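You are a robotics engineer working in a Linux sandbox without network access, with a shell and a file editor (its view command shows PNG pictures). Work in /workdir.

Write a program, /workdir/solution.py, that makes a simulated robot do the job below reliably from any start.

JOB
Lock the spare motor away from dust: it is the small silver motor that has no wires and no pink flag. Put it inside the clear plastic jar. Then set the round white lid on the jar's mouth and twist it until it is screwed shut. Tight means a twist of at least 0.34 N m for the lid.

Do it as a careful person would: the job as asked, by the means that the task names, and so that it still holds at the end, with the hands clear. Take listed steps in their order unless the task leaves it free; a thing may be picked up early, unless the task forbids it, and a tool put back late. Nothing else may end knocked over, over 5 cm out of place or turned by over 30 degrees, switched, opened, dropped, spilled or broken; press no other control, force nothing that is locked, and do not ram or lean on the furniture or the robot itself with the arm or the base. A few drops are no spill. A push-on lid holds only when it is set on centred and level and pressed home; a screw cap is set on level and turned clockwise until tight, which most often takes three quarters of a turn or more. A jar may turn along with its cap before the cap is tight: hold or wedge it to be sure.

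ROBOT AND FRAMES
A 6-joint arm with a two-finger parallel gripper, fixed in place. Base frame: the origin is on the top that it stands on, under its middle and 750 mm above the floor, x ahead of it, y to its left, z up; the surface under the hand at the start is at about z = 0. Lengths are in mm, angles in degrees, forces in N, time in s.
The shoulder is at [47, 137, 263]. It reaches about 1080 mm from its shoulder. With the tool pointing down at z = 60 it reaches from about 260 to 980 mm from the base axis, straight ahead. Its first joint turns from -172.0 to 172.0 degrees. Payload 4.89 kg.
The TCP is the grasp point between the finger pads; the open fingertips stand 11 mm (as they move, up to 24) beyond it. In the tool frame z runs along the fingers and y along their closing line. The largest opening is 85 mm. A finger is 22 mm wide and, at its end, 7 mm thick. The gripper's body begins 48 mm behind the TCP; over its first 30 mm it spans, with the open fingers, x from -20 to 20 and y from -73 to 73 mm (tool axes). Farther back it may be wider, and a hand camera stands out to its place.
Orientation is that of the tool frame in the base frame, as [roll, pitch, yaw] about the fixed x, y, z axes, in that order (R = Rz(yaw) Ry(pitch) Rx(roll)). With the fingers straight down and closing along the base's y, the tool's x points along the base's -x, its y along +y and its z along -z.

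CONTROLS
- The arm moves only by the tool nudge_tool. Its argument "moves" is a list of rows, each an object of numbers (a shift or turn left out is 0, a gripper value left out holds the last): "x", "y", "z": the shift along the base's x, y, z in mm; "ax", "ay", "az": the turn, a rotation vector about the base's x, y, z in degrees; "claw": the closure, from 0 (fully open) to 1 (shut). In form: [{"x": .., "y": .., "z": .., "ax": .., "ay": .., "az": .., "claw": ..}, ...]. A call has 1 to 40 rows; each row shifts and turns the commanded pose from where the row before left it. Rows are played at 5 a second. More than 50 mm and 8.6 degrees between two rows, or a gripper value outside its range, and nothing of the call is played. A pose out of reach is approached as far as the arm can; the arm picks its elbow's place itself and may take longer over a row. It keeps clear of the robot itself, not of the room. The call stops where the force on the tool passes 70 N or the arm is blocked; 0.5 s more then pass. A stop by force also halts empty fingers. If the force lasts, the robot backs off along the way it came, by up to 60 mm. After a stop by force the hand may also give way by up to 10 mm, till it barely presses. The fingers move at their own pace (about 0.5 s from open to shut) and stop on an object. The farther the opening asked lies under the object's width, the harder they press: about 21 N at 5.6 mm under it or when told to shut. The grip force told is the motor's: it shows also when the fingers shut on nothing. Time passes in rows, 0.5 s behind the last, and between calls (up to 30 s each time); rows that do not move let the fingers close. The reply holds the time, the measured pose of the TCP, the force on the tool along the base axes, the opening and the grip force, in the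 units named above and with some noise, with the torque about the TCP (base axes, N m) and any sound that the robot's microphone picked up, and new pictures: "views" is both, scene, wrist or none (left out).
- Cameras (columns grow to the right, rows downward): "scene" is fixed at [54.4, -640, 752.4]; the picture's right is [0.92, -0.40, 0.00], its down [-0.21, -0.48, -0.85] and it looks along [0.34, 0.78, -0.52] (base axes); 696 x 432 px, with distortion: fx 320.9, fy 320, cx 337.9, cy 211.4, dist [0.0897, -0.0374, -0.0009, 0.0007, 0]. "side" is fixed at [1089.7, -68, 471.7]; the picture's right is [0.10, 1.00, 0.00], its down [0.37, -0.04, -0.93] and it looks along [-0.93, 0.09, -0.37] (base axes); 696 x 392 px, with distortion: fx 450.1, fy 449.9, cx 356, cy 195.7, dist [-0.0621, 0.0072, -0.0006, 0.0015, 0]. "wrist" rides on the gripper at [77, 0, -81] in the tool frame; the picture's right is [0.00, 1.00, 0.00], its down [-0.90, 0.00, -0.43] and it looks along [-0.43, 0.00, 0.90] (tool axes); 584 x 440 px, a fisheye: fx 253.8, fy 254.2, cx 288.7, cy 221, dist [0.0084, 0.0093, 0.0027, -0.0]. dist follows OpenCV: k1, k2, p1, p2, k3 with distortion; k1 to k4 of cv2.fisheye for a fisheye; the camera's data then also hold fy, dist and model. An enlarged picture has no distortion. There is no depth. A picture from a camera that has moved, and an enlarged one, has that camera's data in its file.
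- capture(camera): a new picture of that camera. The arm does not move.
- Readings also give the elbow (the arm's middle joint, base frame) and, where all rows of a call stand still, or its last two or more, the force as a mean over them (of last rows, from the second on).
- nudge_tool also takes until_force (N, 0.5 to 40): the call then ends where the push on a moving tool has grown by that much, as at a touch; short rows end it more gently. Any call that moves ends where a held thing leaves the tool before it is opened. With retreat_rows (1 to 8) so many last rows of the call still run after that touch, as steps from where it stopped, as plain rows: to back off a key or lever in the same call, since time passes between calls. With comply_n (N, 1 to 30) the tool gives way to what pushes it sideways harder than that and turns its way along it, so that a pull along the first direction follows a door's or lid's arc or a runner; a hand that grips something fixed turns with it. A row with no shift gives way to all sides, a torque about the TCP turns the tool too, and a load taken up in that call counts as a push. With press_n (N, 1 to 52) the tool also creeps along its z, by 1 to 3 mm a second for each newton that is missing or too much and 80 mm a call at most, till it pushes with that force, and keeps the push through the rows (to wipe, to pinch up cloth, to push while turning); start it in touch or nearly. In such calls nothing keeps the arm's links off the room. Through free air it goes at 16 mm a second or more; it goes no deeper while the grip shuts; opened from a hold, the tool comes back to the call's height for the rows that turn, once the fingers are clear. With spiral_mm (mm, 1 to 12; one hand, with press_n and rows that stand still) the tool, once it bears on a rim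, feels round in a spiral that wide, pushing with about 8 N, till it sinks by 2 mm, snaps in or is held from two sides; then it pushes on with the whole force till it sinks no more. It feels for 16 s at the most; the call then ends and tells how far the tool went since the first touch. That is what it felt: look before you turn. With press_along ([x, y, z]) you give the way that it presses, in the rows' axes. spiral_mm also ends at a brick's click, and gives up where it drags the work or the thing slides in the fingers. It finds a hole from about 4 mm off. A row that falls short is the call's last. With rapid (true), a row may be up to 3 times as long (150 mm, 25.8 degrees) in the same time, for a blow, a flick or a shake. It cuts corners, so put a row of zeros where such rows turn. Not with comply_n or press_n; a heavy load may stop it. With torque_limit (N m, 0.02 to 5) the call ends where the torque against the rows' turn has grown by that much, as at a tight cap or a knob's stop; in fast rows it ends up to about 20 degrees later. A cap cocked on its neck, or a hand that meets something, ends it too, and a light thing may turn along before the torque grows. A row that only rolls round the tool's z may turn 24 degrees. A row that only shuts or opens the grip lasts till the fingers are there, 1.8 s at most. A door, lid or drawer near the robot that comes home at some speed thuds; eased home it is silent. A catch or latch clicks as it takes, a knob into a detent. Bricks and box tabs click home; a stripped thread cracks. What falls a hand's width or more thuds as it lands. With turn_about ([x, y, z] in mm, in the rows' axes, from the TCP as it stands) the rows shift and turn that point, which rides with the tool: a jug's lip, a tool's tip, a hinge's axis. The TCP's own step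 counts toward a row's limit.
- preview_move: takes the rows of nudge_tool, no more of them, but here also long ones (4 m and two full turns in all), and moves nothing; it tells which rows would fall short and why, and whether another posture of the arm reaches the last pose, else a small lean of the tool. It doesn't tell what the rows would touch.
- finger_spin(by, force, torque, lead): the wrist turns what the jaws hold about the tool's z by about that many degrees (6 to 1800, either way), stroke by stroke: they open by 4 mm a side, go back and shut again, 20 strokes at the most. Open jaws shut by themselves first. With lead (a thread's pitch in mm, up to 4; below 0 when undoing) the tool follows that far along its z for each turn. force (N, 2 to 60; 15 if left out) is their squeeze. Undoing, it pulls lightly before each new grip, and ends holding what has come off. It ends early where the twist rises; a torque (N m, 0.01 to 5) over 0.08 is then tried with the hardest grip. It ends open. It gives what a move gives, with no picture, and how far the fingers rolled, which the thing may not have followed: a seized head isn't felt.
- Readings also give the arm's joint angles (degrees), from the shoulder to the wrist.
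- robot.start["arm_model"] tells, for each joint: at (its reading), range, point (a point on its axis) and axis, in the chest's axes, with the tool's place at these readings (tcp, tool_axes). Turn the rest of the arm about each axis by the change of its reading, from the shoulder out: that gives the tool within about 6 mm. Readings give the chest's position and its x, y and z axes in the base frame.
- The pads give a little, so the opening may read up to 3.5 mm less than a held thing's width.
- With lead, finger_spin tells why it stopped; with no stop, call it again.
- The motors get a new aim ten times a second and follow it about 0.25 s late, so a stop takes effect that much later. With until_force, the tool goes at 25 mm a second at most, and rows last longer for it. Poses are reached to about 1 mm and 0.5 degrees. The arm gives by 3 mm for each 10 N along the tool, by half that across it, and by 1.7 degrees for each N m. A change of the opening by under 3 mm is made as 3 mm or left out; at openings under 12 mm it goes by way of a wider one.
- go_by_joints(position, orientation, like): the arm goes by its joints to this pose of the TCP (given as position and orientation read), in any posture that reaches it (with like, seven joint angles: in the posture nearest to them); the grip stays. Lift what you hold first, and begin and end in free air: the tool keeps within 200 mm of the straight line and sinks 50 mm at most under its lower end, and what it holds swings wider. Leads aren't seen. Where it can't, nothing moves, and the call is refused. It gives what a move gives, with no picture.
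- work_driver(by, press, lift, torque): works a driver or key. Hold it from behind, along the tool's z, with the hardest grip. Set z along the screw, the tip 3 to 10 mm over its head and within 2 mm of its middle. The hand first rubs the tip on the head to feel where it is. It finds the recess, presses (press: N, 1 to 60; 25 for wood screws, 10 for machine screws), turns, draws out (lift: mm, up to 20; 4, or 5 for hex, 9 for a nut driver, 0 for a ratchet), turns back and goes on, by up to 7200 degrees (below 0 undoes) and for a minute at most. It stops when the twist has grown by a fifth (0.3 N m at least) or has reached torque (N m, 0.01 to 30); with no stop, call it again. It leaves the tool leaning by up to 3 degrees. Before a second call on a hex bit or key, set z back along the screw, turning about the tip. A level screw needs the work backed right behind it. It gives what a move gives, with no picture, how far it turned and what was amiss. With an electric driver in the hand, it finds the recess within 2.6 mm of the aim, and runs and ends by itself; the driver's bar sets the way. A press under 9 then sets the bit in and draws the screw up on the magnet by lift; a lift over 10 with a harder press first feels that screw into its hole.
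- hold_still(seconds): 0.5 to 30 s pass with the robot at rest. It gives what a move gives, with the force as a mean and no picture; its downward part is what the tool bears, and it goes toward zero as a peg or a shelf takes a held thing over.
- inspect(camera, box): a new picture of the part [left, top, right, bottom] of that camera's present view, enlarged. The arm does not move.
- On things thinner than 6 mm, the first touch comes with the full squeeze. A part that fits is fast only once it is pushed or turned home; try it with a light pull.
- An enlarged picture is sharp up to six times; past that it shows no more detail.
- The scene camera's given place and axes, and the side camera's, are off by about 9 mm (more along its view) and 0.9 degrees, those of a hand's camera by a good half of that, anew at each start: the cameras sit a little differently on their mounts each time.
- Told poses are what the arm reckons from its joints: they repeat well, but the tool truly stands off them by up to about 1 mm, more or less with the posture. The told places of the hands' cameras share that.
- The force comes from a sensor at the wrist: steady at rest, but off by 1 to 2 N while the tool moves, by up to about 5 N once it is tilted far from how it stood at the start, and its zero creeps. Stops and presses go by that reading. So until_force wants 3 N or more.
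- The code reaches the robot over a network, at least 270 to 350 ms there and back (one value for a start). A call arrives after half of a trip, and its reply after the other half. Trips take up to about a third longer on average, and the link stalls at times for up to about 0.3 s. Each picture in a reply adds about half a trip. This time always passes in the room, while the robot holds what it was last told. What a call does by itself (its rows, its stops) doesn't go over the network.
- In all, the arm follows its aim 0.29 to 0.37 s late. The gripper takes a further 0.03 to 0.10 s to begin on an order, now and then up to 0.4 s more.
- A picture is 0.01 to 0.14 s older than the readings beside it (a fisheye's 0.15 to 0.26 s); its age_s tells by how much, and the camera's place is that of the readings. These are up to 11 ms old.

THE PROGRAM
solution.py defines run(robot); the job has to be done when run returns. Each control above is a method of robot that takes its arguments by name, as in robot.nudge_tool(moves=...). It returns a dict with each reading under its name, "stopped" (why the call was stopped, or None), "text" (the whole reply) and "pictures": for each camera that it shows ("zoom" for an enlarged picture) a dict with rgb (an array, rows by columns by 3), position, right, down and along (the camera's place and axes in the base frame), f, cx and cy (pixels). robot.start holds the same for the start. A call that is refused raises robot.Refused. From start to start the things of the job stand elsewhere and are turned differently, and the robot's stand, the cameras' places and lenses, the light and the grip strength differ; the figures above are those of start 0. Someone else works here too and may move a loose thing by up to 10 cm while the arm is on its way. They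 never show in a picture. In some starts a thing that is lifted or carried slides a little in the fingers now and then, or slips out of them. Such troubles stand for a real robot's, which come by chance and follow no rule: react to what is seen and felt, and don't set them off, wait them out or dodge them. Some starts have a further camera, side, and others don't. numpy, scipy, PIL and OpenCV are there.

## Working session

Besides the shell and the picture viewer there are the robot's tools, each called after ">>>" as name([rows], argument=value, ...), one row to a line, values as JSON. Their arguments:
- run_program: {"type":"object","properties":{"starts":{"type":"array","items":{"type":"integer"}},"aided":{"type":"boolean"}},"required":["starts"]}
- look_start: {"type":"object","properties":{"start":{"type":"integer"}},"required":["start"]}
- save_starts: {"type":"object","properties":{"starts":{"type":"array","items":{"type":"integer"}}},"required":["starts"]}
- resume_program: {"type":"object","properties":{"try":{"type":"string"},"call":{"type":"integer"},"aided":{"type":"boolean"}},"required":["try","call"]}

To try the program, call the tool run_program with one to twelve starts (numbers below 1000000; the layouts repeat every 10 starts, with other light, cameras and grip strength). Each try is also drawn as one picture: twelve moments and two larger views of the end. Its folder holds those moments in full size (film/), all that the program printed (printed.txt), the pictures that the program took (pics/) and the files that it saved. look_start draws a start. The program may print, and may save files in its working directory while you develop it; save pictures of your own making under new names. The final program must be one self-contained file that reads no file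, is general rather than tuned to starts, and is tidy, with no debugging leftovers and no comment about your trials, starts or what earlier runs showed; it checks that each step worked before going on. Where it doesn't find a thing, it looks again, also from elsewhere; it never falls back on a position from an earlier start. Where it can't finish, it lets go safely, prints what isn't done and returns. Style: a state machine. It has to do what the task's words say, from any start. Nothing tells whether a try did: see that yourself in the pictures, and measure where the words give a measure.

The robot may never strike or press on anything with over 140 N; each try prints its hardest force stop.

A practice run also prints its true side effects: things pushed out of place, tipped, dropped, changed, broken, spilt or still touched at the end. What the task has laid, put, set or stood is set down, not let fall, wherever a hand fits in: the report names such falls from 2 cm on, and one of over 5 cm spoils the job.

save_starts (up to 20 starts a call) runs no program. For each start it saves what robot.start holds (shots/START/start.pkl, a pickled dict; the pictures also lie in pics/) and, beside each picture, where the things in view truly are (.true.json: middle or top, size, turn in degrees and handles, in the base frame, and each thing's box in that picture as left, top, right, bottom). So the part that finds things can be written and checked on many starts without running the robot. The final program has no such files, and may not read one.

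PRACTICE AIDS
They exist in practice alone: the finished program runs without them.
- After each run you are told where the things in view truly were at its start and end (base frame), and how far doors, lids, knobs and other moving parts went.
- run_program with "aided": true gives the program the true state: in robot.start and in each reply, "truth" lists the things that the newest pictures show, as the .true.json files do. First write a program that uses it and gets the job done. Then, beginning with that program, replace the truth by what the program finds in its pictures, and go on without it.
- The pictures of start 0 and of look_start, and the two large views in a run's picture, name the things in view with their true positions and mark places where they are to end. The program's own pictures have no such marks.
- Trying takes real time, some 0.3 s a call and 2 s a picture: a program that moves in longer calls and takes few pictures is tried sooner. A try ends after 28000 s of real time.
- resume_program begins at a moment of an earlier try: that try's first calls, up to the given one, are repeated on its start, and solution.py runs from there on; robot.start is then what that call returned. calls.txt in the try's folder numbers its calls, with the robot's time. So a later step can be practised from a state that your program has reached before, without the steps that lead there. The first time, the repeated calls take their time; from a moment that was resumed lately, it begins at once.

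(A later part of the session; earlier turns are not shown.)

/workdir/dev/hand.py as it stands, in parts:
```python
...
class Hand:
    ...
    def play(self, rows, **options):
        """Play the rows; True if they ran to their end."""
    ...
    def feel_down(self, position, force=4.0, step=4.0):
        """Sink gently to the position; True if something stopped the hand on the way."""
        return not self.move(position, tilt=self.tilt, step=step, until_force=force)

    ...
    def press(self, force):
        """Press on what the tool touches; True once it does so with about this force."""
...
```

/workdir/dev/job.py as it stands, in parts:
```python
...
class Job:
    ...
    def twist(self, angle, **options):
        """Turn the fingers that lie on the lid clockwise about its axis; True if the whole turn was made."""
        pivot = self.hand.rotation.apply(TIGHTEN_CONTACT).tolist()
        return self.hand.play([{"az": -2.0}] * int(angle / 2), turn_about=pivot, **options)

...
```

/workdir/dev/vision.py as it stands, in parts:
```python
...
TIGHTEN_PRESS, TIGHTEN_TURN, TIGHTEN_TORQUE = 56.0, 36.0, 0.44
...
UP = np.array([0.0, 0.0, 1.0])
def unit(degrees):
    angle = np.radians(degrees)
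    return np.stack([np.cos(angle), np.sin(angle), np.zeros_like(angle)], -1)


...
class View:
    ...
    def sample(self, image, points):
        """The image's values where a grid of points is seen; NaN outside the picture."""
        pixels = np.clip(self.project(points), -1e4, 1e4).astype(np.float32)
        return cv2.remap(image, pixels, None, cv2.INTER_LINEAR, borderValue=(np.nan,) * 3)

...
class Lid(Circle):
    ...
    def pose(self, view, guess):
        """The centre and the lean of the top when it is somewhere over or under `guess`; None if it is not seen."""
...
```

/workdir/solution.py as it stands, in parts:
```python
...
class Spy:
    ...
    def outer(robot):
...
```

```bash
cd /workdir; cat dev/build.sh; wc -l dev/*.py; cat dev/job.py
```

```text
#!/bin/bash
# usage: build.sh part1 part2 ... -> solution.py
cd /workdir/dev; cat "$@" | grep -vE '^from (vision|motor|hand|job) import' > ../solution.py
   68 dev/base.py
   44 dev/carry_lid.py
   15 dev/collect.py
   30 dev/drop_lid.py
   30 dev/drop_motor.py
   15 dev/from_lid.py
  132 dev/hand.py
  358 dev/job.py
   16 dev/lengthwise.py
    7 dev/log.py
   15 dev/mont.py
   66 dev/motor.py
   13 dev/moved.py
   13 dev/off.py
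   37 dev/place_motor.py
   27 dev/reach.py
   15 dev/slips.py
   70 dev/spy.py
   22 dev/sum.py
   13 dev/t1.py
   15 dev/t10.py
   12 dev/t11.py
   17 dev/t12.py
   22 dev/t13.py
   20 dev/t14.py
   14 dev/t15.py
   15 dev/t16.py
   13 dev/t2.py
   16 dev/t3.py
   15 dev/t4.py
   27 dev/t5.py
   21 dev/t6.py
   25 dev/t7.py
   15 dev/t8.py
   13 dev/t9.py
  348 dev/vision.py
 1614 total
from hand import *


class Job:
    """The state machine: each state is a method that returns the next state, or None at the end."""

    FAILINGS = ("the motor is not in the jar", "the lid is not on the jar", "the lid is not screwed tight")
    MOTOR_OUT, LID_OFF, LID_LOOSE, DONE = range(4)

    def __init__(self, robot):
        self.hand = Hand(robot)
        self.motor, self.jar, self.lid = Motor(), Jar(), Lid()
        self.progress = self.MOTOR_OUT
        self.picked_at = self.clear_place = None
        self.lid_turn = 0.0

    def run(self):
        visits = Counter()
        state = self.calibrate
        while state is not None and visits[self.give_up] < 3:
            if visits[state] >= MOST_VISITS or visits[self.give_up]:
                state = self.give_up
            visits[state] += 1
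            print("state:", state.__name__.replace("_", " "))
            try:
                state = state()
            except Slipped:
                state = self.put_back
            except (self.hand.robot.Refused, ValueError, cv2.error) as trouble:
                print("step failed:", trouble)
        undone = self.FAILINGS[self.progress:]
        print("not done: " + ", ".join(undone) if undone else "done")

    # Finding things

    def spot(self, thing, centre, reach):
        """Measure the thing if it shows within reach of the centre."""
        for guess in thing.candidates(self.hand.look(), centre, reach, 4):
            if thing.measure(self.hand.look(guess, thing.zoom), guess):
                return True
        return False

    def search(self, thing, confirm=lambda: True):
        """Look for the thing all over the bench, from one viewpoint after another."""
        for position, yaw in SURVEYS:
            position = np.array(position, float)
            if self.hand.travel(position, yaw) and self.spot(thing, position, 400) and confirm():
                return True
        print("not found:", thing.name)
        return False

    def see(self, thing):
        """Measure the thing from where the hand is: at its last place, else wherever it shows near there."""
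        return thing.measure(self.hand.look(thing.place, thing.zoom), thing.place) or self.spot(thing, thing.place, 160)

    def approach(self, thing, height, yaw, beyond=0.0):
        """Bring the hand over the thing, or so far beyond it; True if a look finds it where it was expected."""
        expected = thing.place
        arrived = self.hand.travel(at_height(expected + beyond * unit(yaw), height), yaw)
        return arrived and self.see(thing) and apart(thing.place, expected) < 5

    def locate(self, thing):
        """Find the thing and measure it with the camera straight above it."""
        def look_down():
            for _ in range(3):
                expected = thing.place
                if self.approach(thing, TRAVEL_HEIGHT, arm_heading(expected), CAMERA_BACK):
                    return True
                if thing.place is expected:
                    return False
            return False

        return (thing.place is not None and look_down()) or self.search(thing, look_down)

    def reach_jar(self, height, yaw, beyond=0.0):
        """Bring the hand to the jar; where that is not found as expected, find it anew and return False."""
        expected = self.jar.place
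        if self.approach(self.jar, height, yaw, beyond):
            return True
        if self.jar.place is expected:
            self.locate(self.jar)
        return False

    def locate_lid(self, height):
        self.lid.height = height
        self.lid.place = at_height(self.lid.place, height)
        return self.locate(self.lid)

    def held_lid(self):
        """The centre of the held lid's top and its lean, or None."""
        guess = self.hand.position - LID_GRIP_RISE * UP
        return self.lid.pose(self.hand.look(guess, 55), guess)

    def held_lid_is_on(self):
        return self.lid.sits_on_jar(self.held_lid())

    # Handling things

    def jar_gap(self, place, yaw, opening):
        """The room between the jar and a hand that reaches down to this place."""
        ahead, aside = np.array([unit(yaw), unit(yaw + 90)]) @ (self.jar.place - place)
        to_fingers = np.hypot(max(abs(ahead) - 20, 0), max(abs(aside) - 46 - opening / 3, 0))
        to_camera = np.hypot(ahead + CAMERA_BACK, aside) - 28
        return min(to_fingers, to_camera) - JAR_RADIUS

    def grip_yaw(self, place, yaws, opening):
        """Of these yaws, the handiest that keeps clear of the jar; None if there is none."""
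        heading = arm_heading(place)
        clear = [nearest(yaw, heading) for yaw in yaws if self.jar_gap(place, yaw, opening) > 3]
        return min((yaw for yaw in clear if abs(yaw - heading) < WRIST_RANGE), key=lambda yaw: abs(yaw - heading),
                   default=None)

    def grasp(self, position, least, most):
        """Sink to the position and grip; True if something of about this width is held."""
        hand = self.hand
        if hand.feel_down(position) or not hand.grip(least, most):
            hand.rise()
            return False
        return True

    def set_down(self):
        """Lower whatever the fingers hold to the bench where it was picked up, let go and rise."""
        hand = self.hand
        if self.picked_at is not None and hand.opening > 6:
            hand.travel(at_height(self.picked_at, 60), arm_heading(self.picked_at))
            hand.feel_down(at_height(hand.position, 10))
        self.picked_at = None
        hand.set_opening(hand.opening + 16)
        hand.rise()

    # States

    def calibrate(self):
        """Find how the camera sits on its mount, from the lid as seen with the hand turned all round."""
        hand, lid = self.hand, self.lid
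        hand.set_opening(FULL_OPENING)
        if not self.search(lid):
            return self.calibrate
        heading, sightings = arm_heading(lid.place), []
        for turn, height, beyond in ((0, 230, CAMERA_BACK), (-110, 230, 0), (-110, 150, 0), (0, 150, 0), (110, 150, 0)):
            hand.travel(at_height(lid.place + beyond * unit(heading + turn), height), heading + turn)
            view = hand.look(lid.place, lid.zoom)
            if not lid.measure(view, lid.place):
                return self.calibrate
            sightings.append((view, lid.outline))
        error, misfit = fit_mount(sightings, lid.place, lid.radius)
        if misfit > 0.5:
            return self.calibrate
        hand.mount_error = error
        return self.find_things

    def find_things(self):
        if not (self.search(self.motor) and self.locate(self.jar)):
            return self.find_things
        self.clear_place = self.motor.place
        return self.pick_motor

    def pick_motor(self):
        """Grip the motor across its can; with the jar or the arm's own base in the way, grip it sideways on."""
        hand, motor, jar = self.hand, self.motor, self.jar
        if not self.locate(motor) or apart(motor.place, jar.place) < JAR_RADIUS:
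            return self.check_motor
        opening, tilt = MOTOR_WIDTH + 16, 0.0
        target = at_height(motor.place + 2 * unit(motor.yaw), MOTOR_GRIP_HEIGHT)
        yaw = self.grip_yaw(target, (motor.yaw, motor.yaw + 180), opening)
        if yaw is None:
            opening, yaw = MOTOR_LENGTH + 18, nearest(bearing(jar.place - motor.place), arm_heading(target))
            target += min(self.jar_gap(target, yaw, 0) - 2, 0) * unit(yaw)
        elif np.hypot(*target[:2]) < NEAREST_UPRIGHT:
            opening, yaw, tilt = MOTOR_LENGTH + 18, bearing(target), NEAR_TILT
            target += 8 * unit(yaw) + 2 * UP
        hand.set_opening(opening)
        if not (hand.travel(at_height(target, 65), yaw, tilt) and self.grasp(target, MOTOR_HEIGHT, MOTOR_LENGTH)):
            return self.pick_motor
        fits_mouth = hand.held_width < MOTOR_WIDTH + 4
        self.picked_at = motor.place if fits_mouth else self.clear_place
        hand.rise()
        return self.put_motor if fits_mouth else self.put_back

    def put_motor(self):
        """Reach into the jar till the fingers meet its mouth, and let go there."""
        hand, jar = self.hand, self.jar
        if not self.reach_jar(136, arm_heading(jar.place)):
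            return self.put_motor
        deepest, highest = MOTOR_RELEASE_HEIGHTS
        touched = hand.feel_down(at_height(jar.place, deepest))
        if not touched or hand.position[2] > highest:
            hand.rise()
            return self.put_back if touched else self.put_motor
        width = hand.held_width
        for _ in range(3):
            hand.play([{"z": 2.5}])
            hand.set_opening(width + 4)
            hand.set_opening(width - 6)
            if hand.opening < width - 4:
                self.picked_at = None
                hand.rise()
                return self.check_motor
        hand.grip(width, width)
        hand.rise()
        return self.put_back

    def check_motor(self):
        """Look down into the jar for the motor."""
        jar = self.jar
        if not self.locate(jar):
            return self.check_motor
        if jar.is_empty(self.hand.look(at_height(jar.place, JAR_FLOOR), 60)):
            self.motor.place = None
            return self.pick_motor
        self.progress = self.LID_OFF
        return self.pick_lid

    def pick_lid(self):
        hand, lid = self.hand, self.lid
        hand.set_opening(FULL_OPENING)
        if not self.locate_lid(LID_HEIGHT):
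            return self.retake_lid
        if lid.is_upturned(hand.look(lid.place, lid.zoom)):
            return self.turn_lid_over
        yaw = self.grip_yaw(lid.place, np.arange(0, 360, 10), FULL_OPENING)
        if yaw is None or not self.approach(lid, 55, yaw):
            return self.pick_lid
        if not self.grasp(lid.place + LID_GRIP_RISE * UP, 2 * LID_RADIUS, 2 * LID_RADIUS):
            return self.pick_lid
        self.picked_at = hand.position
        hand.rise()
        return self.set_lid

    def turn_lid_over(self):
        """Take an upturned lid from the side and stand it on its edge, leaning so that it settles top up."""
        hand, lid = self.hand, self.lid
        heading, (taking, leaving) = arm_heading(lid.place), OVERTURN_TILTS
        yaw = max(heading + 40, heading - 55, key=lambda yaw: apart(lid.place + 120 * unit(yaw), self.jar.place))
        target = lid.place + 6 * unit(yaw) + 4 * UP
        if hand.travel(at_height(target, 50), yaw, taking) and self.grasp(target, 2 * LID_RADIUS, 2 * LID_RADIUS):
            self.picked_at = target
            if not (hand.travel(at_height(target, 60), nearest(yaw + 180, heading), leaving)
                    and hand.feel_down(at_height(target, 20))):
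                return self.put_back
            self.picked_at = None
            hand.set_opening(FULL_OPENING)
        hand.rise()
        return self.pick_lid

    def retake_lid(self):
        """Look for a stray lid on the jar; unless it sits right there, take it back to the bench."""
        hand, lid = self.hand, self.lid
        on_bench, lid.place = lid.place, self.jar.place
        pose = self.locate_lid(LID_TOP_SET_ON + 4) and lid.pose(hand.look(lid.place, lid.zoom), lid.place - 6 * UP)
        if pose and lid.sits_on_jar(pose):
            self.progress = self.LID_LOOSE
            return self.run_down
        lid.place = on_bench
        if pose and hand.travel(at_height(pose[0], TRAVEL_HEIGHT), arm_heading(pose[0])):
            if self.grasp(pose[0] + (LID_GRIP_RISE + 3) * UP, 2 * LID_RADIUS, 2 * LID_RADIUS):
                self.picked_at = on_bench
                hand.rise()
                return self.put_back
        return self.pick_lid

    def set_lid(self):
        """Measure the jar and the held lid, and lower the one on the other."""
        hand, jar = self.hand, self.jar
        heading = arm_heading(jar.place)
        yaw = np.clip(nearest(bearing(self.picked_at - jar.place), heading), heading - 90, heading + 90)
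        if not self.reach_jar(134, yaw, 40):
            return self.set_lid
        pose = self.held_lid()
        if pose is None or pose[1] > MOST_LID_LEAN or pose[0][2] - hand.position[2] > MOST_LID_SLIDE - LID_GRIP_RISE:
            return self.put_back
        target = at_height(jar.place, LID_TOP_SET_ON) + hand.position - pose[0]
        print("held", pose[0] - hand.position, round(pose[1], 1))
        hand.travel(target + 18 * UP, hand.yaw)
        touched = hand.feel_down(target - 3.5 * UP, step=2.5)
        print("lid touch", touched, hand.position - target)
        if touched and not self.held_lid_is_on():
            hand.feel_round()
            print("spiral", hand.position - target)
            touched = self.held_lid_is_on()
        if not touched:
            hand.rise()
            return self.set_lid
        self.lid.place, self.lid_turn, self.picked_at = jar.place, 0.0, None
        self.progress = self.LID_LOOSE
        hand.set_opening(FULL_OPENING)
        hand.rise()
        return self.run_down

    def put_back(self):
        """Start afresh with a thing that has slipped or slid."""
        self.set_down()
        return (self.check_motor, self.pick_lid, self.run_down)[self.progress]

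    def run_down(self):
        """Turn the lid clockwise down its thread, pressing so that the jar stays, until it seats."""
        hand, lid = self.hand, self.lid
        hand.set_opening(FULL_OPENING)
        if not self.locate_lid(LID_TOP_SET_ON):
            self.progress = self.LID_OFF
            return self.pick_lid
        self.progress = self.LID_LOOSE
        grip_height = LID_TOP_SET_ON + LID_GRIP_RISE
        if not self.approach(lid, 140, arm_heading(lid.place) + 150):
            return self.run_down
        if not self.grasp(at_height(lid.place, grip_height), 2 * LID_RADIUS, 2 * LID_RADIUS):
            return self.run_down
        hand.press(RUN_PRESS)
        start, step = hand.yaw, 8.0
        count = int((start - arm_heading(hand.position) + WRIST_RANGE) / step)
        ran_free = hand.play([{"az": -step, "z": -THREAD_PITCH * step / 360}] * count, torque_limit=SEAT_TORQUE)
        self.lid_turn += start - hand.yaw
        print("turned", round(start - hand.yaw), ran_free)
        hand.set_opening(FULL_OPENING)
        hand.rise()
        return self.run_down if ran_free or self.lid_turn < THREAD_TURN - 10 else self.tighten

    def tighten(self):
        """Lay the fingers on the lid and press, so that the bench holds the jar; turn, then prove the torque."""
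        hand, lid = self.hand, self.lid
        hand.set_opening(TIGHTEN_OPENING)
        if not self.locate_lid(LID_TOP_SHUT):
            return self.run_down
        yaw = arm_heading(lid.place) + 25
        on_lid = lid.place - attitude(yaw, TIGHTEN_TILT).apply(TIGHTEN_CONTACT)
        hand.move(on_lid + 45 * UP, yaw, TIGHTEN_TILT)
        tight = False
        if hand.feel_down(on_lid - 4 * UP, force=6) and hand.position[2] < on_lid[2] + 6:
            print("tighten touch", hand.position - on_lid)
            if hand.press(TIGHTEN_PRESS) and self.twist(TIGHTEN_TURN) and hand.press(TIGHTEN_PRESS):
                hand.play([{}] * 5)
                start = hand.yaw
                tight = not self.twist(10, torque_limit=TIGHTEN_TORQUE)
                print("proof", tight, round(start - hand.yaw, 1))
        hand.rise(190)
        hand.move(at_height(lid.place + CAMERA_BACK * unit(yaw - 25), 200), yaw - 25)
        return self.check_lid if tight else self.tighten

    def twist(self, angle, **options):
        """Turn the fingers that lie on the lid clockwise about its axis; True if the whole turn was made."""
        pivot = self.hand.rotation.apply(TIGHTEN_CONTACT).tolist()
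        return self.hand.play([{"az": -2.0}] * int(angle / 2), turn_about=pivot, **options)

    def check_lid(self):
        """See that the shut jar stands, and leave the hand well clear of it."""
        if not self.locate_lid(LID_TOP_SHUT):
            return self.run_down
        self.progress = self.DONE
        self.hand.rise(250)
        return None

    def give_up(self):
        self.set_down()
        return None


def run(robot):
    Job(robot).run()
```

```bash
cd /workdir; cat dev/hand.py
```

```text
from vision import *


def attitude(yaw, tilt=0.0):
    """The tool pointing down, leant by `tilt` about its closing line and turned by `yaw`."""
    return Rotation.from_euler("yz", [180 + tilt, yaw], degrees=True)


def arm_heading(position):
    """The yaw at which the wrist's last joint is in the middle of its range, over this position."""
    radius = max(np.hypot(*position[:2]), 200.0)
    return bearing(position) - np.degrees(np.arcsin(135 / radius))


class Slipped(Exception):
    """What the hand held has left its fingers."""


class Hand:
    """The arm, its gripper and its camera."""

    def __init__(self, robot):
        self.robot = robot
        self.note(robot.start)
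        self.lens = dict(robot.start["pictures"]["wrist"])
        self.camera_axes = {key: self.rotation.inv().apply(self.lens[key]) for key in ("right", "down", "along")}
        self.camera_place = self.rotation.inv().apply(self.lens["position"] - self.position)
        self.mount_error = np.zeros(6)
        self.held_width = None

    def note(self, reading):
        self.position = np.array(reading["position"], float)
        self.rotation = Rotation.from_euler("xyz", reading["orientation"], degrees=True)
        self.opening = reading["opening"]
        self.support = reading["contact_force"][2]
        self.stopped = reading["stopped"]
        joints = reading["joint angles"]
        closing_line, pointing = self.rotation.apply([[0, 1, 0], [0, 0, 1]])
        self.yaw = nearest(np.degrees(np.arctan2(-closing_line[0], closing_line[1])), joints[0] - joints[-1])
        self.tilt = np.degrees(np.arctan2(-pointing @ unit(self.yaw), -pointing[2]))

    def play(self, rows, **options):
        """Play the rows; True if they ran to their end."""
        for first in range(0, len(rows), 40):
            self.note(self.robot.nudge_tool(moves=rows[first:first + 40], **options))
            if self.held_width is not None and abs(self.opening - self.held_width) > 4:
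                self.held_width = None
                raise Slipped
            if self.stopped:
                return False
        return True

    def move(self, position, yaw=None, tilt=0.0, step=45.0, **options):
        """Go there along a straight line; True on arrival with nothing in the way."""
        yaw = self.yaw if yaw is None else yaw
        shift = np.asarray(position, float) - self.position
        amiss = (attitude(self.yaw, self.tilt).inv() * self.rotation).as_rotvec()
        swing = np.hypot(yaw - self.yaw, tilt - self.tilt) + np.degrees(np.linalg.norm(amiss))
        count = int(max(np.linalg.norm(shift) / step, swing / 8.4)) + 1
        rows, before = [], self.rotation
        for share in np.arange(1, count + 1) / count:
            after = attitude(self.yaw + share * (yaw - self.yaw), self.tilt + share * (tilt - self.tilt))
            after = after * Rotation.from_rotvec(amiss * (1 - share))
            turn = (after * before.inv()).as_rotvec(degrees=True)
            rows.append(dict(zip(("x", "y", "z", "ax", "ay", "az"), map(float, [*shift / count, *turn]))))
            before = after
        return self.play(rows + ([] if options else [{}]), **options) and np.linalg.norm(position - self.position) < 5

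    def rise(self, height=TRAVEL_HEIGHT):
        """Go straight up; True once the hand is at least that high."""
        for _ in range(3):
            if self.position[2] < height - 3:
                self.move(at_height(self.position, height), tilt=self.tilt, step=30)
        return self.position[2] >= height - 3

    def travel(self, position, yaw, tilt=0.0):
        """Go there over everything on the bench, and sink with care; True on arrival."""
        if (apart(position, self.position) > 45 or abs(yaw - self.yaw) > 20) and not self.rise():
            return False
        level = max(position[2], min(self.position[2], TRAVEL_HEIGHT))
        if not self.move(at_height(position, level), yaw, tilt):
            return False
        if level > position[2] + 3:
            return not self.feel_down(position, force=8, step=5) and self.play([{}])
        return self.move(position, yaw, tilt)

    def feel_down(self, position, force=4.0, step=4.0):
        """Sink gently to the position; True if something stopped the hand on the way."""
        return not self.move(position, tilt=self.tilt, step=step, until_force=force)

    def feel_round(self):
        """Bear on a rim and search round it till what is held sinks in."""
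        self.play([{}] * 3, press_n=8, spiral_mm=4)

    def press(self, force):
        """Press on what the tool touches; True once it does so with about this force."""
        for _ in range(5):
            missing = force - self.support
            if abs(missing) < 3.5:
                return True
            depth = float(np.clip(0.8 * SINK_PER_NEWTON * missing, -8, 8))
            if not self.play([{"z": -depth / 4}] * 4 + [{}]):
                return False
        return abs(force - self.support) < 6

    def set_opening(self, width):
        self.held_width = None
        self.play([{"claw": float(np.clip(1 - width / FULL_OPENING, 0, 1))}, {}])

    def grip(self, least, most):
        """Shut the fingers; True if they stop on something between these widths, else they open again."""
        before = self.opening
        self.set_opening(0)
        if not least - 4 < self.opening < most + 4:
            self.set_opening(before)
            return False
        self.held_width = self.opening
        return True

    def look(self, target=None, half=None):
        """The camera's whole picture, or an enlarged one that spans `half` mm round `target`."""
        if target is not None:
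            self.lens.update({key: self.rotation.apply(axis) for key, axis in self.camera_axes.items()},
                             position=self.position + self.rotation.apply(self.camera_place))
            whole = View(self.lens, self.mount_error)
            size = self.lens["f"] * half / np.linalg.norm(target - whole.eye)
            corners = whole.project(target) + [[-size], [size]]
            box = np.clip(corners, 0, whole.grey.shape[::-1]).astype(int)
            if np.min(box[1] - box[0]) > 20:
                reply = self.robot.inspect(camera="wrist", box=box.ravel().tolist())
                return View(reply["pictures"]["zoom"], self.mount_error)
        return View(self.robot.capture(camera="wrist")["pictures"]["wrist"], self.mount_error)
```

```bash
cd /workdir; cat dev/vision.py
```

```text
"""Put the spare motor into the jar, set the lid on and screw it tight.

The job is a state machine (class Job). Everything is found with the hand's camera, which is first
calibrated on the lid. Lengths are in mm, angles in degrees, forces in N and torques in N m.
"""
from collections import Counter

import cv2
import numpy as np
from scipy.optimize import least_squares
from scipy.spatial.transform import Rotation

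# The things; heights are over the bench.
MOTOR_WIDTH, MOTOR_HEIGHT, MOTOR_LENGTH = 20.0, 15.0, 37.0
JAR_RADIUS, JAR_HEIGHT, JAR_FLOOR = 40.0, 98.0, 4.5
RING_RADIUS, RING_HEIGHT = 32.35, 83.4
LID_RADIUS, LID_HEIGHT = 33.7, 15.0
LID_TOP_SET_ON, LID_TOP_SHUT = 104.4, 101.5
THREAD_PITCH, THREAD_TURN = 4.0, 240.0

# The robot.
FULL_OPENING = 85.0
CAMERA_BACK = 77.0
WRIST_RANGE = 168.0
NEAREST_UPRIGHT, NEAR_TILT = 350.0, 24.0
SINK_PER_NEWTON = 0.3

# The way of working.
TRAVEL_HEIGHT = 150.0
SURVEYS = (((470, -50, 380), 0), ((420, -260, 330), -30), ((450, 170, 330), 20), ((680, -80, 380), 0))
MOTOR_GRIP_HEIGHT = 26.0
MOTOR_RELEASE_HEIGHTS = (72.0, 110.0)
LID_GRIP_RISE = 4.5
MOST_LID_SLIDE, MOST_LID_LEAN = 7.0, 4.0
OVERTURN_TILTS = (65.0, -54.0)
RUN_PRESS, SEAT_TORQUE = 16.0, 0.11
TIGHTEN_PRESS, TIGHTEN_TURN, TIGHTEN_TORQUE = 56.0, 36.0, 0.44
TIGHTEN_TILT, TIGHTEN_OPENING = 76.0, 48.0
TIGHTEN_CONTACT = np.array([-11.0, 0.0, 21.5])
MOST_VISITS = 10

UP = np.array([0.0, 0.0, 1.0])


def unit(degrees):
    angle = np.radians(degrees)
    return np.stack([np.cos(angle), np.sin(angle), np.zeros_like(angle)], -1)


def bearing(way):
    return float(np.degrees(np.arctan2(way[1], way[0])))


def at_height(point, height):
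    return np.array([point[0], point[1], height], float)


def apart(a, b):
    return float(np.hypot(a[0] - b[0], a[1] - b[1]))


def nearest(angle, to):
    return to + (angle - to + 180) % 360 - 180


def peaks(score, spacing, count):
    score = np.nan_to_num(score, nan=-1.0).astype(np.float32)
    highest = cv2.dilate(score, np.ones((2 * spacing + 1,) * 2, np.uint8))
    found = np.argwhere((score >= highest) & (score > 0))
    return [tuple(index) for index in found[np.argsort(-score[tuple(found.T)])][:count]]


class View:
    """A picture and its camera; `error` is the camera's shift and turn on its mount."""

    def __init__(self, picture, error):
        self.picture = picture
        self.colour = np.log(picture["rgb"].astype(np.float32) + 8.0)
        self.grey = self.colour.mean(axis=2)
        self.remount(error)

    def remount(self, error):
        told = np.array([self.picture[key] for key in ("right", "down", "along")], float)
        self.eye = self.picture["position"] + error[:3] @ told
        self.axes = Rotation.from_rotvec(error[3:], degrees=True).as_matrix() @ told
        return self

    def project(self, points):
        lens = self.picture
        x, y, z = np.moveaxis((points - self.eye) @ self.axes.T, -1, 0)
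        if lens.get("model") == "fisheye":
            off_axis = np.hypot(x, y) + 1e-9
            angle = np.arctan2(off_axis, z)
            gain = angle * np.polyval([*lens["dist"][3::-1], 1], angle ** 2) / off_axis
        else:
            gain = 1 / np.maximum(z, 1e-3)
        return np.stack([lens["f"] * gain * x + lens["cx"], lens.get("fy", lens["f"]) * gain * y + lens["cy"]], -1)

    def sample(self, image, points):
        """The image's values where a grid of points is seen; NaN outside the picture."""
        pixels = np.clip(self.project(points), -1e4, 1e4).astype(np.float32)
        return cv2.remap(image, pixels, None, cv2.INTER_LINEAR, borderValue=(np.nan,) * 3)

    def top_view(self, centre, half, step):
        """The brightness of the level plane through `centre` as seen from above, and each pixel's place."""
        ticks = np.arange(-half, half + step / 2, step)
        x, y = np.meshgrid(ticks, ticks, indexing="ij")
        points = np.stack([x, y, 0 * x], -1) + centre
        coarseness = step * self.picture["f"] / np.linalg.norm(centre - self.eye)
        image = cv2.GaussianBlur(self.grey, None, 0.4 * coarseness) if coarseness > 1.5 else self.grey
        return self.sample(image, points), points


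def shifted(image, offset, margin):
    """The image without its margin, moved by `offset` pixels."""
    i, j = np.rint(offset[:2]).astype(int) + margin
    size = len(image) - 2 * margin
    return image[i:i + size, j:j + size]


class Circle:
    """A thing that is known by a level circle; `place` is where its centre was last seen."""

    zoom = 62.0

    def __init__(self):
        self.place = None
        self.outline = None

    def candidates(self, view, centre, reach, count):
        step = 1.0 if reach < 150 else 1.5
        margin = int(44 / step)
        top, points = view.top_view(at_height(centre, self.height), reach + margin * step, step)
        ways = unit(np.arange(0, 360, 7.5))
        score = 0.0
        for way in ways:
            vote = self.vote(lambda out: shifted(top, (self.radius + out) * way / step, margin))
            score = score + np.nan_to_num(np.clip(vote, -0.25, 1)) / len(ways)
        score = cv2.GaussianBlur(score, None, 1.0)
        return [points[i + margin, j + margin] for i, j in peaks(score, int(20 / step), count)]

    def trace(self, view, centre, radius, band):
        """The points of the circle that are seen within `band` of the given one."""
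        step = 0.1
        radii = radius + np.arange(-band - 4, band + 4, step)
        ways = unit(np.arange(360.0))
        rays = view.sample(view.grey, centre + ways[:, None] * radii[None, :, None])
        response, contrast = self.respond(np.exp(rays.reshape(-1, 3, len(radii)).mean(axis=1)), step)
        inside = np.flatnonzero(np.abs(radii - radius) <= band)
        best = inside[np.argmax(np.nan_to_num(response[:, inside], nan=-1e3), axis=1)]
        seen = (contrast[np.arange(len(best)), best] > 0.08) & (best > inside[0]) & (best < inside[-1])
        return (centre + ways[1::3] * radii[best, None])[seen]

    def fit(self, view, guess):
        """The centre and radius of the circle near `guess` and on its level, and the points that lie on it."""
        circle = np.array([*guess[:2], self.radius])
        for band in (5.0, 2.5, 1.2):
            points = self.trace(view, at_height(circle, guess[2]), circle[2], band)
            if len(points) < 12:
                return guess, self.radius, points

            def misfit(c):
                return np.append(np.linalg.norm(points[:, :2] - c[:2], axis=1) - c[2], 0.02 * (c[2] - self.radius))

            circle = least_squares(misfit, circle, loss="cauchy", f_scale=band / 5).x
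        return at_height(circle, guess[2]), circle[2], points[np.abs(misfit(circle)[:-1]) < 0.5]

    def measure(self, view, guess):
        """Note the place if enough of a circle of the right size is seen near `guess`."""
        for candidate in self.candidates(view, guess, 25, 1):
            centre, radius, outline = self.fit(view, candidate)
            if len(outline) >= 60 and abs(radius - self.radius) < 4.5:
                self.place, self.outline = centre, outline
                return True
        return False


class Lid(Circle):
    """The lid, known by the edge of its white top."""

    name, radius, height = "lid", LID_RADIUS, LID_HEIGHT

    @staticmethod
    def vote(brightness):
        return (np.minimum(brightness(-3), brightness(-12) + 0.2) - brightness(3.5)) / 0.5

    @staticmethod
    def respond(rays, step):
        rays = cv2.GaussianBlur(rays, (0, 1), 0.2 / step)
        inner, outer = (np.roll(rays, round(out / step), axis=1) for out in (0.4, -0.4))
        return inner - outer, 1 - outer / inner

    def is_upturned(self, view):
        """Whether a shaded wall shows just inside the edge."""
        rim, wall = view.sample(view.grey, self.place + np.multiply.outer([self.radius - 1.4, self.radius - 3.5],
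                                                                           unit(np.arange(0, 360, 5))))
        return np.nanmedian(rim - wall) > 0.15

    def pose(self, view, guess):
        """The centre and the lean of the top when it is somewhere over or under `guess`; None if it is not seen."""
        fits = [self.fit(view, guess + rise * UP) for rise in range(-6, 19, 4)]
        centre, radius, _ = max(fits, key=lambda fit: len(fit[2]))
        centre = view.eye + (centre - view.eye) * self.radius / radius
        lean = np.zeros(2)
        for band in (3.0, 1.5):
            rays = self.trace(view, centre, self.radius, band) - view.eye

            def misfit(pose):
                normal = np.append(pose[3:], 1.0)
                points = view.eye + rays * ((pose[:3] - view.eye) @ normal / (rays @ normal))[:, None]
                return np.append(np.linalg.norm(points - pose[:3], axis=1) - self.radius, 8 * pose[3:])

            best = least_squares(misfit, [*centre, *lean], loss="cauchy", f_scale=0.25, x_scale=[1, 1, 1, 0.03, 0.03])
            centre, lean = best.x[:3], best.x[3:]
        if np.sum(np.abs(best.fun) < 0.5) < 60:
            return None
        return centre, np.degrees(np.arctan(np.linalg.norm(lean)))

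    @staticmethod
    def sits_on_jar(pose):
        """Whether the top is as low as it is with the lid over the jar's neck."""
        return pose is not None and LID_TOP_SHUT - 2.5 < pose[0][2] < LID_TOP_SET_ON + 3


class Jar(Circle):
    """The clear jar, known by the white ring round its neck."""

    name, radius, height = "jar", RING_RADIUS, RING_HEIGHT

    @staticmethod
    def vote(brightness):
        return (brightness(0) - np.maximum(brightness(-4.5), brightness(4.5))) / 0.2

    @staticmethod
    def respond(rays, step):
        rays = cv2.GaussianBlur(rays, (0, 1), 0.8 / step)
        inner, outer = (np.roll(rays, round(out / step), axis=1) for out in (3.2, -3.2))
        return rays - (inner + outer) / 2, 1 - np.maximum(inner, outer) / rays

    def is_empty(self, view):
        """Whether nothing bright lies on the floor, as seen through the mouth."""
        top, points = view.top_view(at_height(self.place, JAR_FLOOR + 10), 36, 1.0)
        floor = np.linalg.norm(points[..., :2] - self.place[:2], axis=-1) < 36
        bright = np.uint8(floor & (top > np.nanpercentile(top[floor], 75) + 0.28))
        return cv2.morphologyEx(bright, cv2.MORPH_OPEN, np.ones((3, 3))).sum() < 100


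class Motor:
    """The spare motor; `place` is the middle of its flat top and `yaw` the way that its shaft points."""

    name, height, zoom = "spare motor", MOTOR_HEIGHT, 55.0
    BENCH, SIDE, TOP, CAP, SHAFT = PARTS = range(1, 6)

    def __init__(self):
        self.place = None
        self.yaw = 0.0

    def candidates(self, view, centre, reach, count):
        """Small bright things with bare bench round them."""
        step, margin = 1.5, 20
        top, points = view.top_view(at_height(centre, self.height - 4), reach + margin * step, step)
        core = shifted(cv2.GaussianBlur(top, None, 4 / step), np.zeros(2), margin)
        soft = cv2.GaussianBlur(top, None, 2 / step)
        around = np.array([shifted(soft, 23 * way / step, margin) for way in unit(np.arange(0, 360, 22.5))])
        score = core - around.mean(axis=0) - 2 * around.std(axis=0)
        return [points[i + margin, j + margin] + 4 * UP for i, j in peaks(score, int(18 / step), count)]

    def stencil(self, eye, yaw, step, half):
        """Labels of the motor's parts and the bench round it, as seen from `eye` on the level of its top."""
        circle = 10 * unit(np.arange(0, 360, 15))[:, :2]
        section = np.clip(circle, [-10, -7.5], [10, 7.5])
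        parts = [(self.CAP, -14.5, -12.5, 0.5 * section), (self.CAP, -12.5, -7.5, section),
                 (self.SIDE, -7.5, 12.5, section), (self.SHAFT, 12.5, 22.5, 0.1 * circle)]
        along = eye @ unit(yaw)
        parts.sort(key=lambda part: -abs(np.clip(along, part[1], part[2]) - along))
        parts.append((self.TOP, -7.2, 11.8, [(-6.4, 7.5), (6.4, 7.5)]))
        labels = np.zeros((2 * half + 1,) * 2, np.uint8)
        axes = np.array([unit(yaw), unit(yaw + 90), UP])
        for label, start, end, outline in parts:
            corners = np.array([[x, y, z - 7.5] for x in (start, end) for y, z in outline]) @ axes
            seen = eye + (corners - eye) * eye[2] / (eye[2] - corners[:, 2:])
            hull = cv2.convexHull(np.rint((seen[:, 1::-1] / step + half) * 16).astype(np.int32))
            cv2.fillConvexPoly(labels, hull, label, shift=4)
        gap = cv2.distanceTransform((labels == 0).astype(np.uint8), cv2.DIST_L2, 3) * step
        labels[(labels == 0) & (gap < 6)] = self.BENCH
        return labels

    def match(self, view, centre, reach, yaws, step):
        """The share of the picture's variance that the stencil explains at best, with that place and yaw."""
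        half = int(38 / step)
        top, points = view.top_view(centre, reach + half * step, step)
        top = np.maximum(np.nan_to_num(top - np.nanmedian(top)), -0.15)
        best = (-1.0, centre, 0.0)
        for yaw in yaws:
            labels = self.stencil(view.eye - centre, yaw, step, half)
            masks = np.float32([labels == part for part in self.PARTS])
            area = masks.sum(axis=(1, 2))[:, None, None] + 1e-3
            mean = np.array([cv2.matchTemplate(top, mask, cv2.TM_CCORR) for mask in masks]) / area
            overall = (mean * area).sum(axis=0) / area.sum()
            variance = cv2.matchTemplate(top ** 2, masks.sum(axis=0), cv2.TM_CCORR) / area.sum() - overall ** 2
            explained = (area * (mean - overall) ** 2).sum(axis=0) / area.sum()
            cap_is_white = np.clip((mean[self.CAP - 1] - mean[self.BENCH - 1]) / 0.3, 0, 1)
            score = cap_is_white * explained / (variance + 0.005)
            i, j = np.unravel_index(np.argmax(score), score.shape)
            if score[i, j] > best[0]:
                best = (float(score[i, j]), points[i + half, j + half], float(yaw))
        return best

    def fit(self, view, guess, reach):
        _, place, yaw = self.match(view, guess, reach, np.arange(0, 360, 10), 1.0)
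        return self.match(view, place, 4.0, yaw + np.add.outer([0, 180], np.arange(-8, 9, 2)).ravel(), 0.4)

    @staticmethod
    def has_flag(view, place):
        """Whether a small pink patch lies at the motor."""
        half = 45
        _, points = view.top_view(place - 6 * UP, half, 1.0)
        colour = view.sample(view.colour, points)
        red, green, blue = np.moveaxis(np.nan_to_num(colour - np.nanmedian(colour, axis=(0, 1))), -1, 0)
        pink = np.uint8((red - green > 0.08) & (blue - green > -0.04) & (green > 0.3))
        _, _, stats, middles = cv2.connectedComponentsWithStats(cv2.morphologyEx(pink, cv2.MORPH_OPEN, np.ones((3, 3))))
        areas = stats[1:, cv2.CC_STAT_AREA]
        return bool(np.any((areas > 20) & (areas < 150) & (np.linalg.norm(middles[1:] - half, axis=1) < 30)))

    def measure(self, view, guess):
        """Note the place if a motor with no flag is seen near `guess`."""
        score, place, yaw = self.fit(view, at_height(guess, self.height), 20)
        as_before = self.place is not None and apart(place, self.place) < 4 and abs(unit(yaw) @ unit(self.yaw)) > 0.99
        if score < (0.4 if as_before else 0.66) or self.has_flag(view, place):
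            return False
        self.place, self.yaw = place, yaw
        return True


def fit_mount(sightings, centre, radius):
    """The camera's error on its mount, from one level circle seen from several poses, and the worst misfit."""
    rays = [(outline - view.eye) @ view.axes.T for view, outline in sightings]

    def misfits(guess):
        for (view, _), ray in zip(sightings, rays):
            ray = ray @ view.remount(guess[:6]).axes
            outline = view.eye + ray * (centre[2] - view.eye[2]) / ray[:, 2:]
            yield np.linalg.norm(outline[:, :2] - guess[6:], axis=1) - radius

    usual = np.array([5, 5, 10, 0.7, 0.7, 0.7])
    best = least_squares(lambda guess: np.concatenate([*misfits(guess), guess[:6] / usual]),
                         [0] * 6 + [*centre[:2]], loss="soft_l1", f_scale=0.5).x
    return best[:6], max(np.median(np.abs(misfit)) for misfit in misfits(best))
```

```bash
cd /workdir; mkdir -p dev/old/v3; cp dev/vision.py dev/hand.py dev/job.py dev/old/v3/
python3 - <<'E'
import re
p='dev/job.py'; s=open(p).read()
for line in ['        print("held", pose[0] - hand.position, round(pose[1], 1))\n',
 '        print("lid touch", touched, hand.position - target)\n',
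 '            print("spiral", hand.position - target)\n',
 '        print("turned", round(start - hand.yaw), ran_free)\n',
 '            print("tighten touch", hand.position - on_lid)\n',
 '                start = hand.yaw\n',
 '                print("proof", tight, round(start - hand.yaw, 1))\n']:
    assert s.count(line)==1, line
    s=s.replace(line,'')
old='''        tight = False
        if hand.feel_down(on_lid - 4 * UP, force=6) and hand.position[2] < on_lid[2] + 6:
            if hand.press(TIGHTEN_PRESS) and self.twist(TIGHTEN_TURN) and hand.press(TIGHTEN_PRESS):
                hand.play([{}] * 5)
                tight = not self.twist(10, torque_limit=TIGHTEN_TORQUE)
'''
new='''        tight = False
        touched = hand.feel_down(on_lid - 4 * UP, force=6) and hand.position[2] < on_lid[2] + 6
        if touched and hand.press(TIGHTEN_PRESS) and self.twist(TIGHTEN_TURN) and hand.press(TIGHTEN_PRESS):
            hand.play([{}] * 5)
            tight = not self.twist(10, torque_limit=TIGHTEN_TORQUE)
'''
assert old in s; s=s.replace(old,new)
open(p,'w').write(s)
p='dev/vision.py'; s=open(p).read()
old='''        rim, wall = view.sample(view.grey, self.place + np.multiply.outer([self.radius - 1.4, self.radius - 3.5],
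                                                                           unit(np.arange(0, 360, 5))))
'''
new='''        rings = np.multiply.outer([self.radius - 1.4, self.radius - 3.5], unit(np.arange(0, 360, 5)))
        rim, wall = view.sample(view.grey, self.place + rings)
'''
assert old in s; s=s.replace(old,new)
open(p,'w').write(s)
E
dev/build.sh vision.py hand.py job.py; python3 -m pyflakes solution.py 2>&1 | head; python3 -m pycodestyle --max-line-length=120 solution.py 2>&1 | head; awk 'length>120' solution.py; wc -l solution.py; grep -n -B4 -A2 'def attitude\|^class Job' solution.py; grep -n 'print\|truth\|open(' solution.py
for n in $(grep -oE '^[A-Z_, ]+ =' solution.py | tr -d ',=' ); do c=$(grep -ow $n solution.py | wc -l); [ $c -lt 2 ] && echo unused $n; done
```

```text
python3.13: No module named pyflakes
python3.13: No module named pycodestyle
829 solution.py
347-                         [0] * 6 + [*centre[:2]], loss="soft_l1", f_scale=0.5).x
348-    return best[:6], max(np.median(np.abs(misfit)) for misfit in misfits(best))
349-
350-
351:def attitude(yaw, tilt=0.0):
352-    """The tool pointing down, leant by `tilt` about its closing line and turned by `yaw`."""
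353-    return Rotation.from_euler("yz", [180 + tilt, yaw], degrees=True)
--
478-                return View(reply["pictures"]["zoom"], self.mount_error)
479-        return View(self.robot.capture(camera="wrist")["pictures"]["wrist"], self.mount_error)
480-
481-
482:class Job:
483-    """The state machine: each state is a method that returns the next state, or None at the end."""
484-
502:            print("state:", state.__name__.replace("_", " "))
508:                print("step failed:", trouble)
510:        print("not done: " + ", ".join(undone) if undone else "done")
527:        print("not found:", thing.name)
unused JAR_HEIGHT
```

```bash
cd /workdir; sed -i 's/^JAR_RADIUS, JAR_HEIGHT, JAR_FLOOR = 40.0, 98.0, 4.5/JAR_RADIUS, JAR_FLOOR = 40.0, 4.5/' dev/vision.py; grep -n JAR_HEIGHT dev/*.py | head; dev/build.sh vision.py hand.py job.py; python3 -c "import solution"; cp solution.py dev/final_a.py
```

```text
(no output)
```

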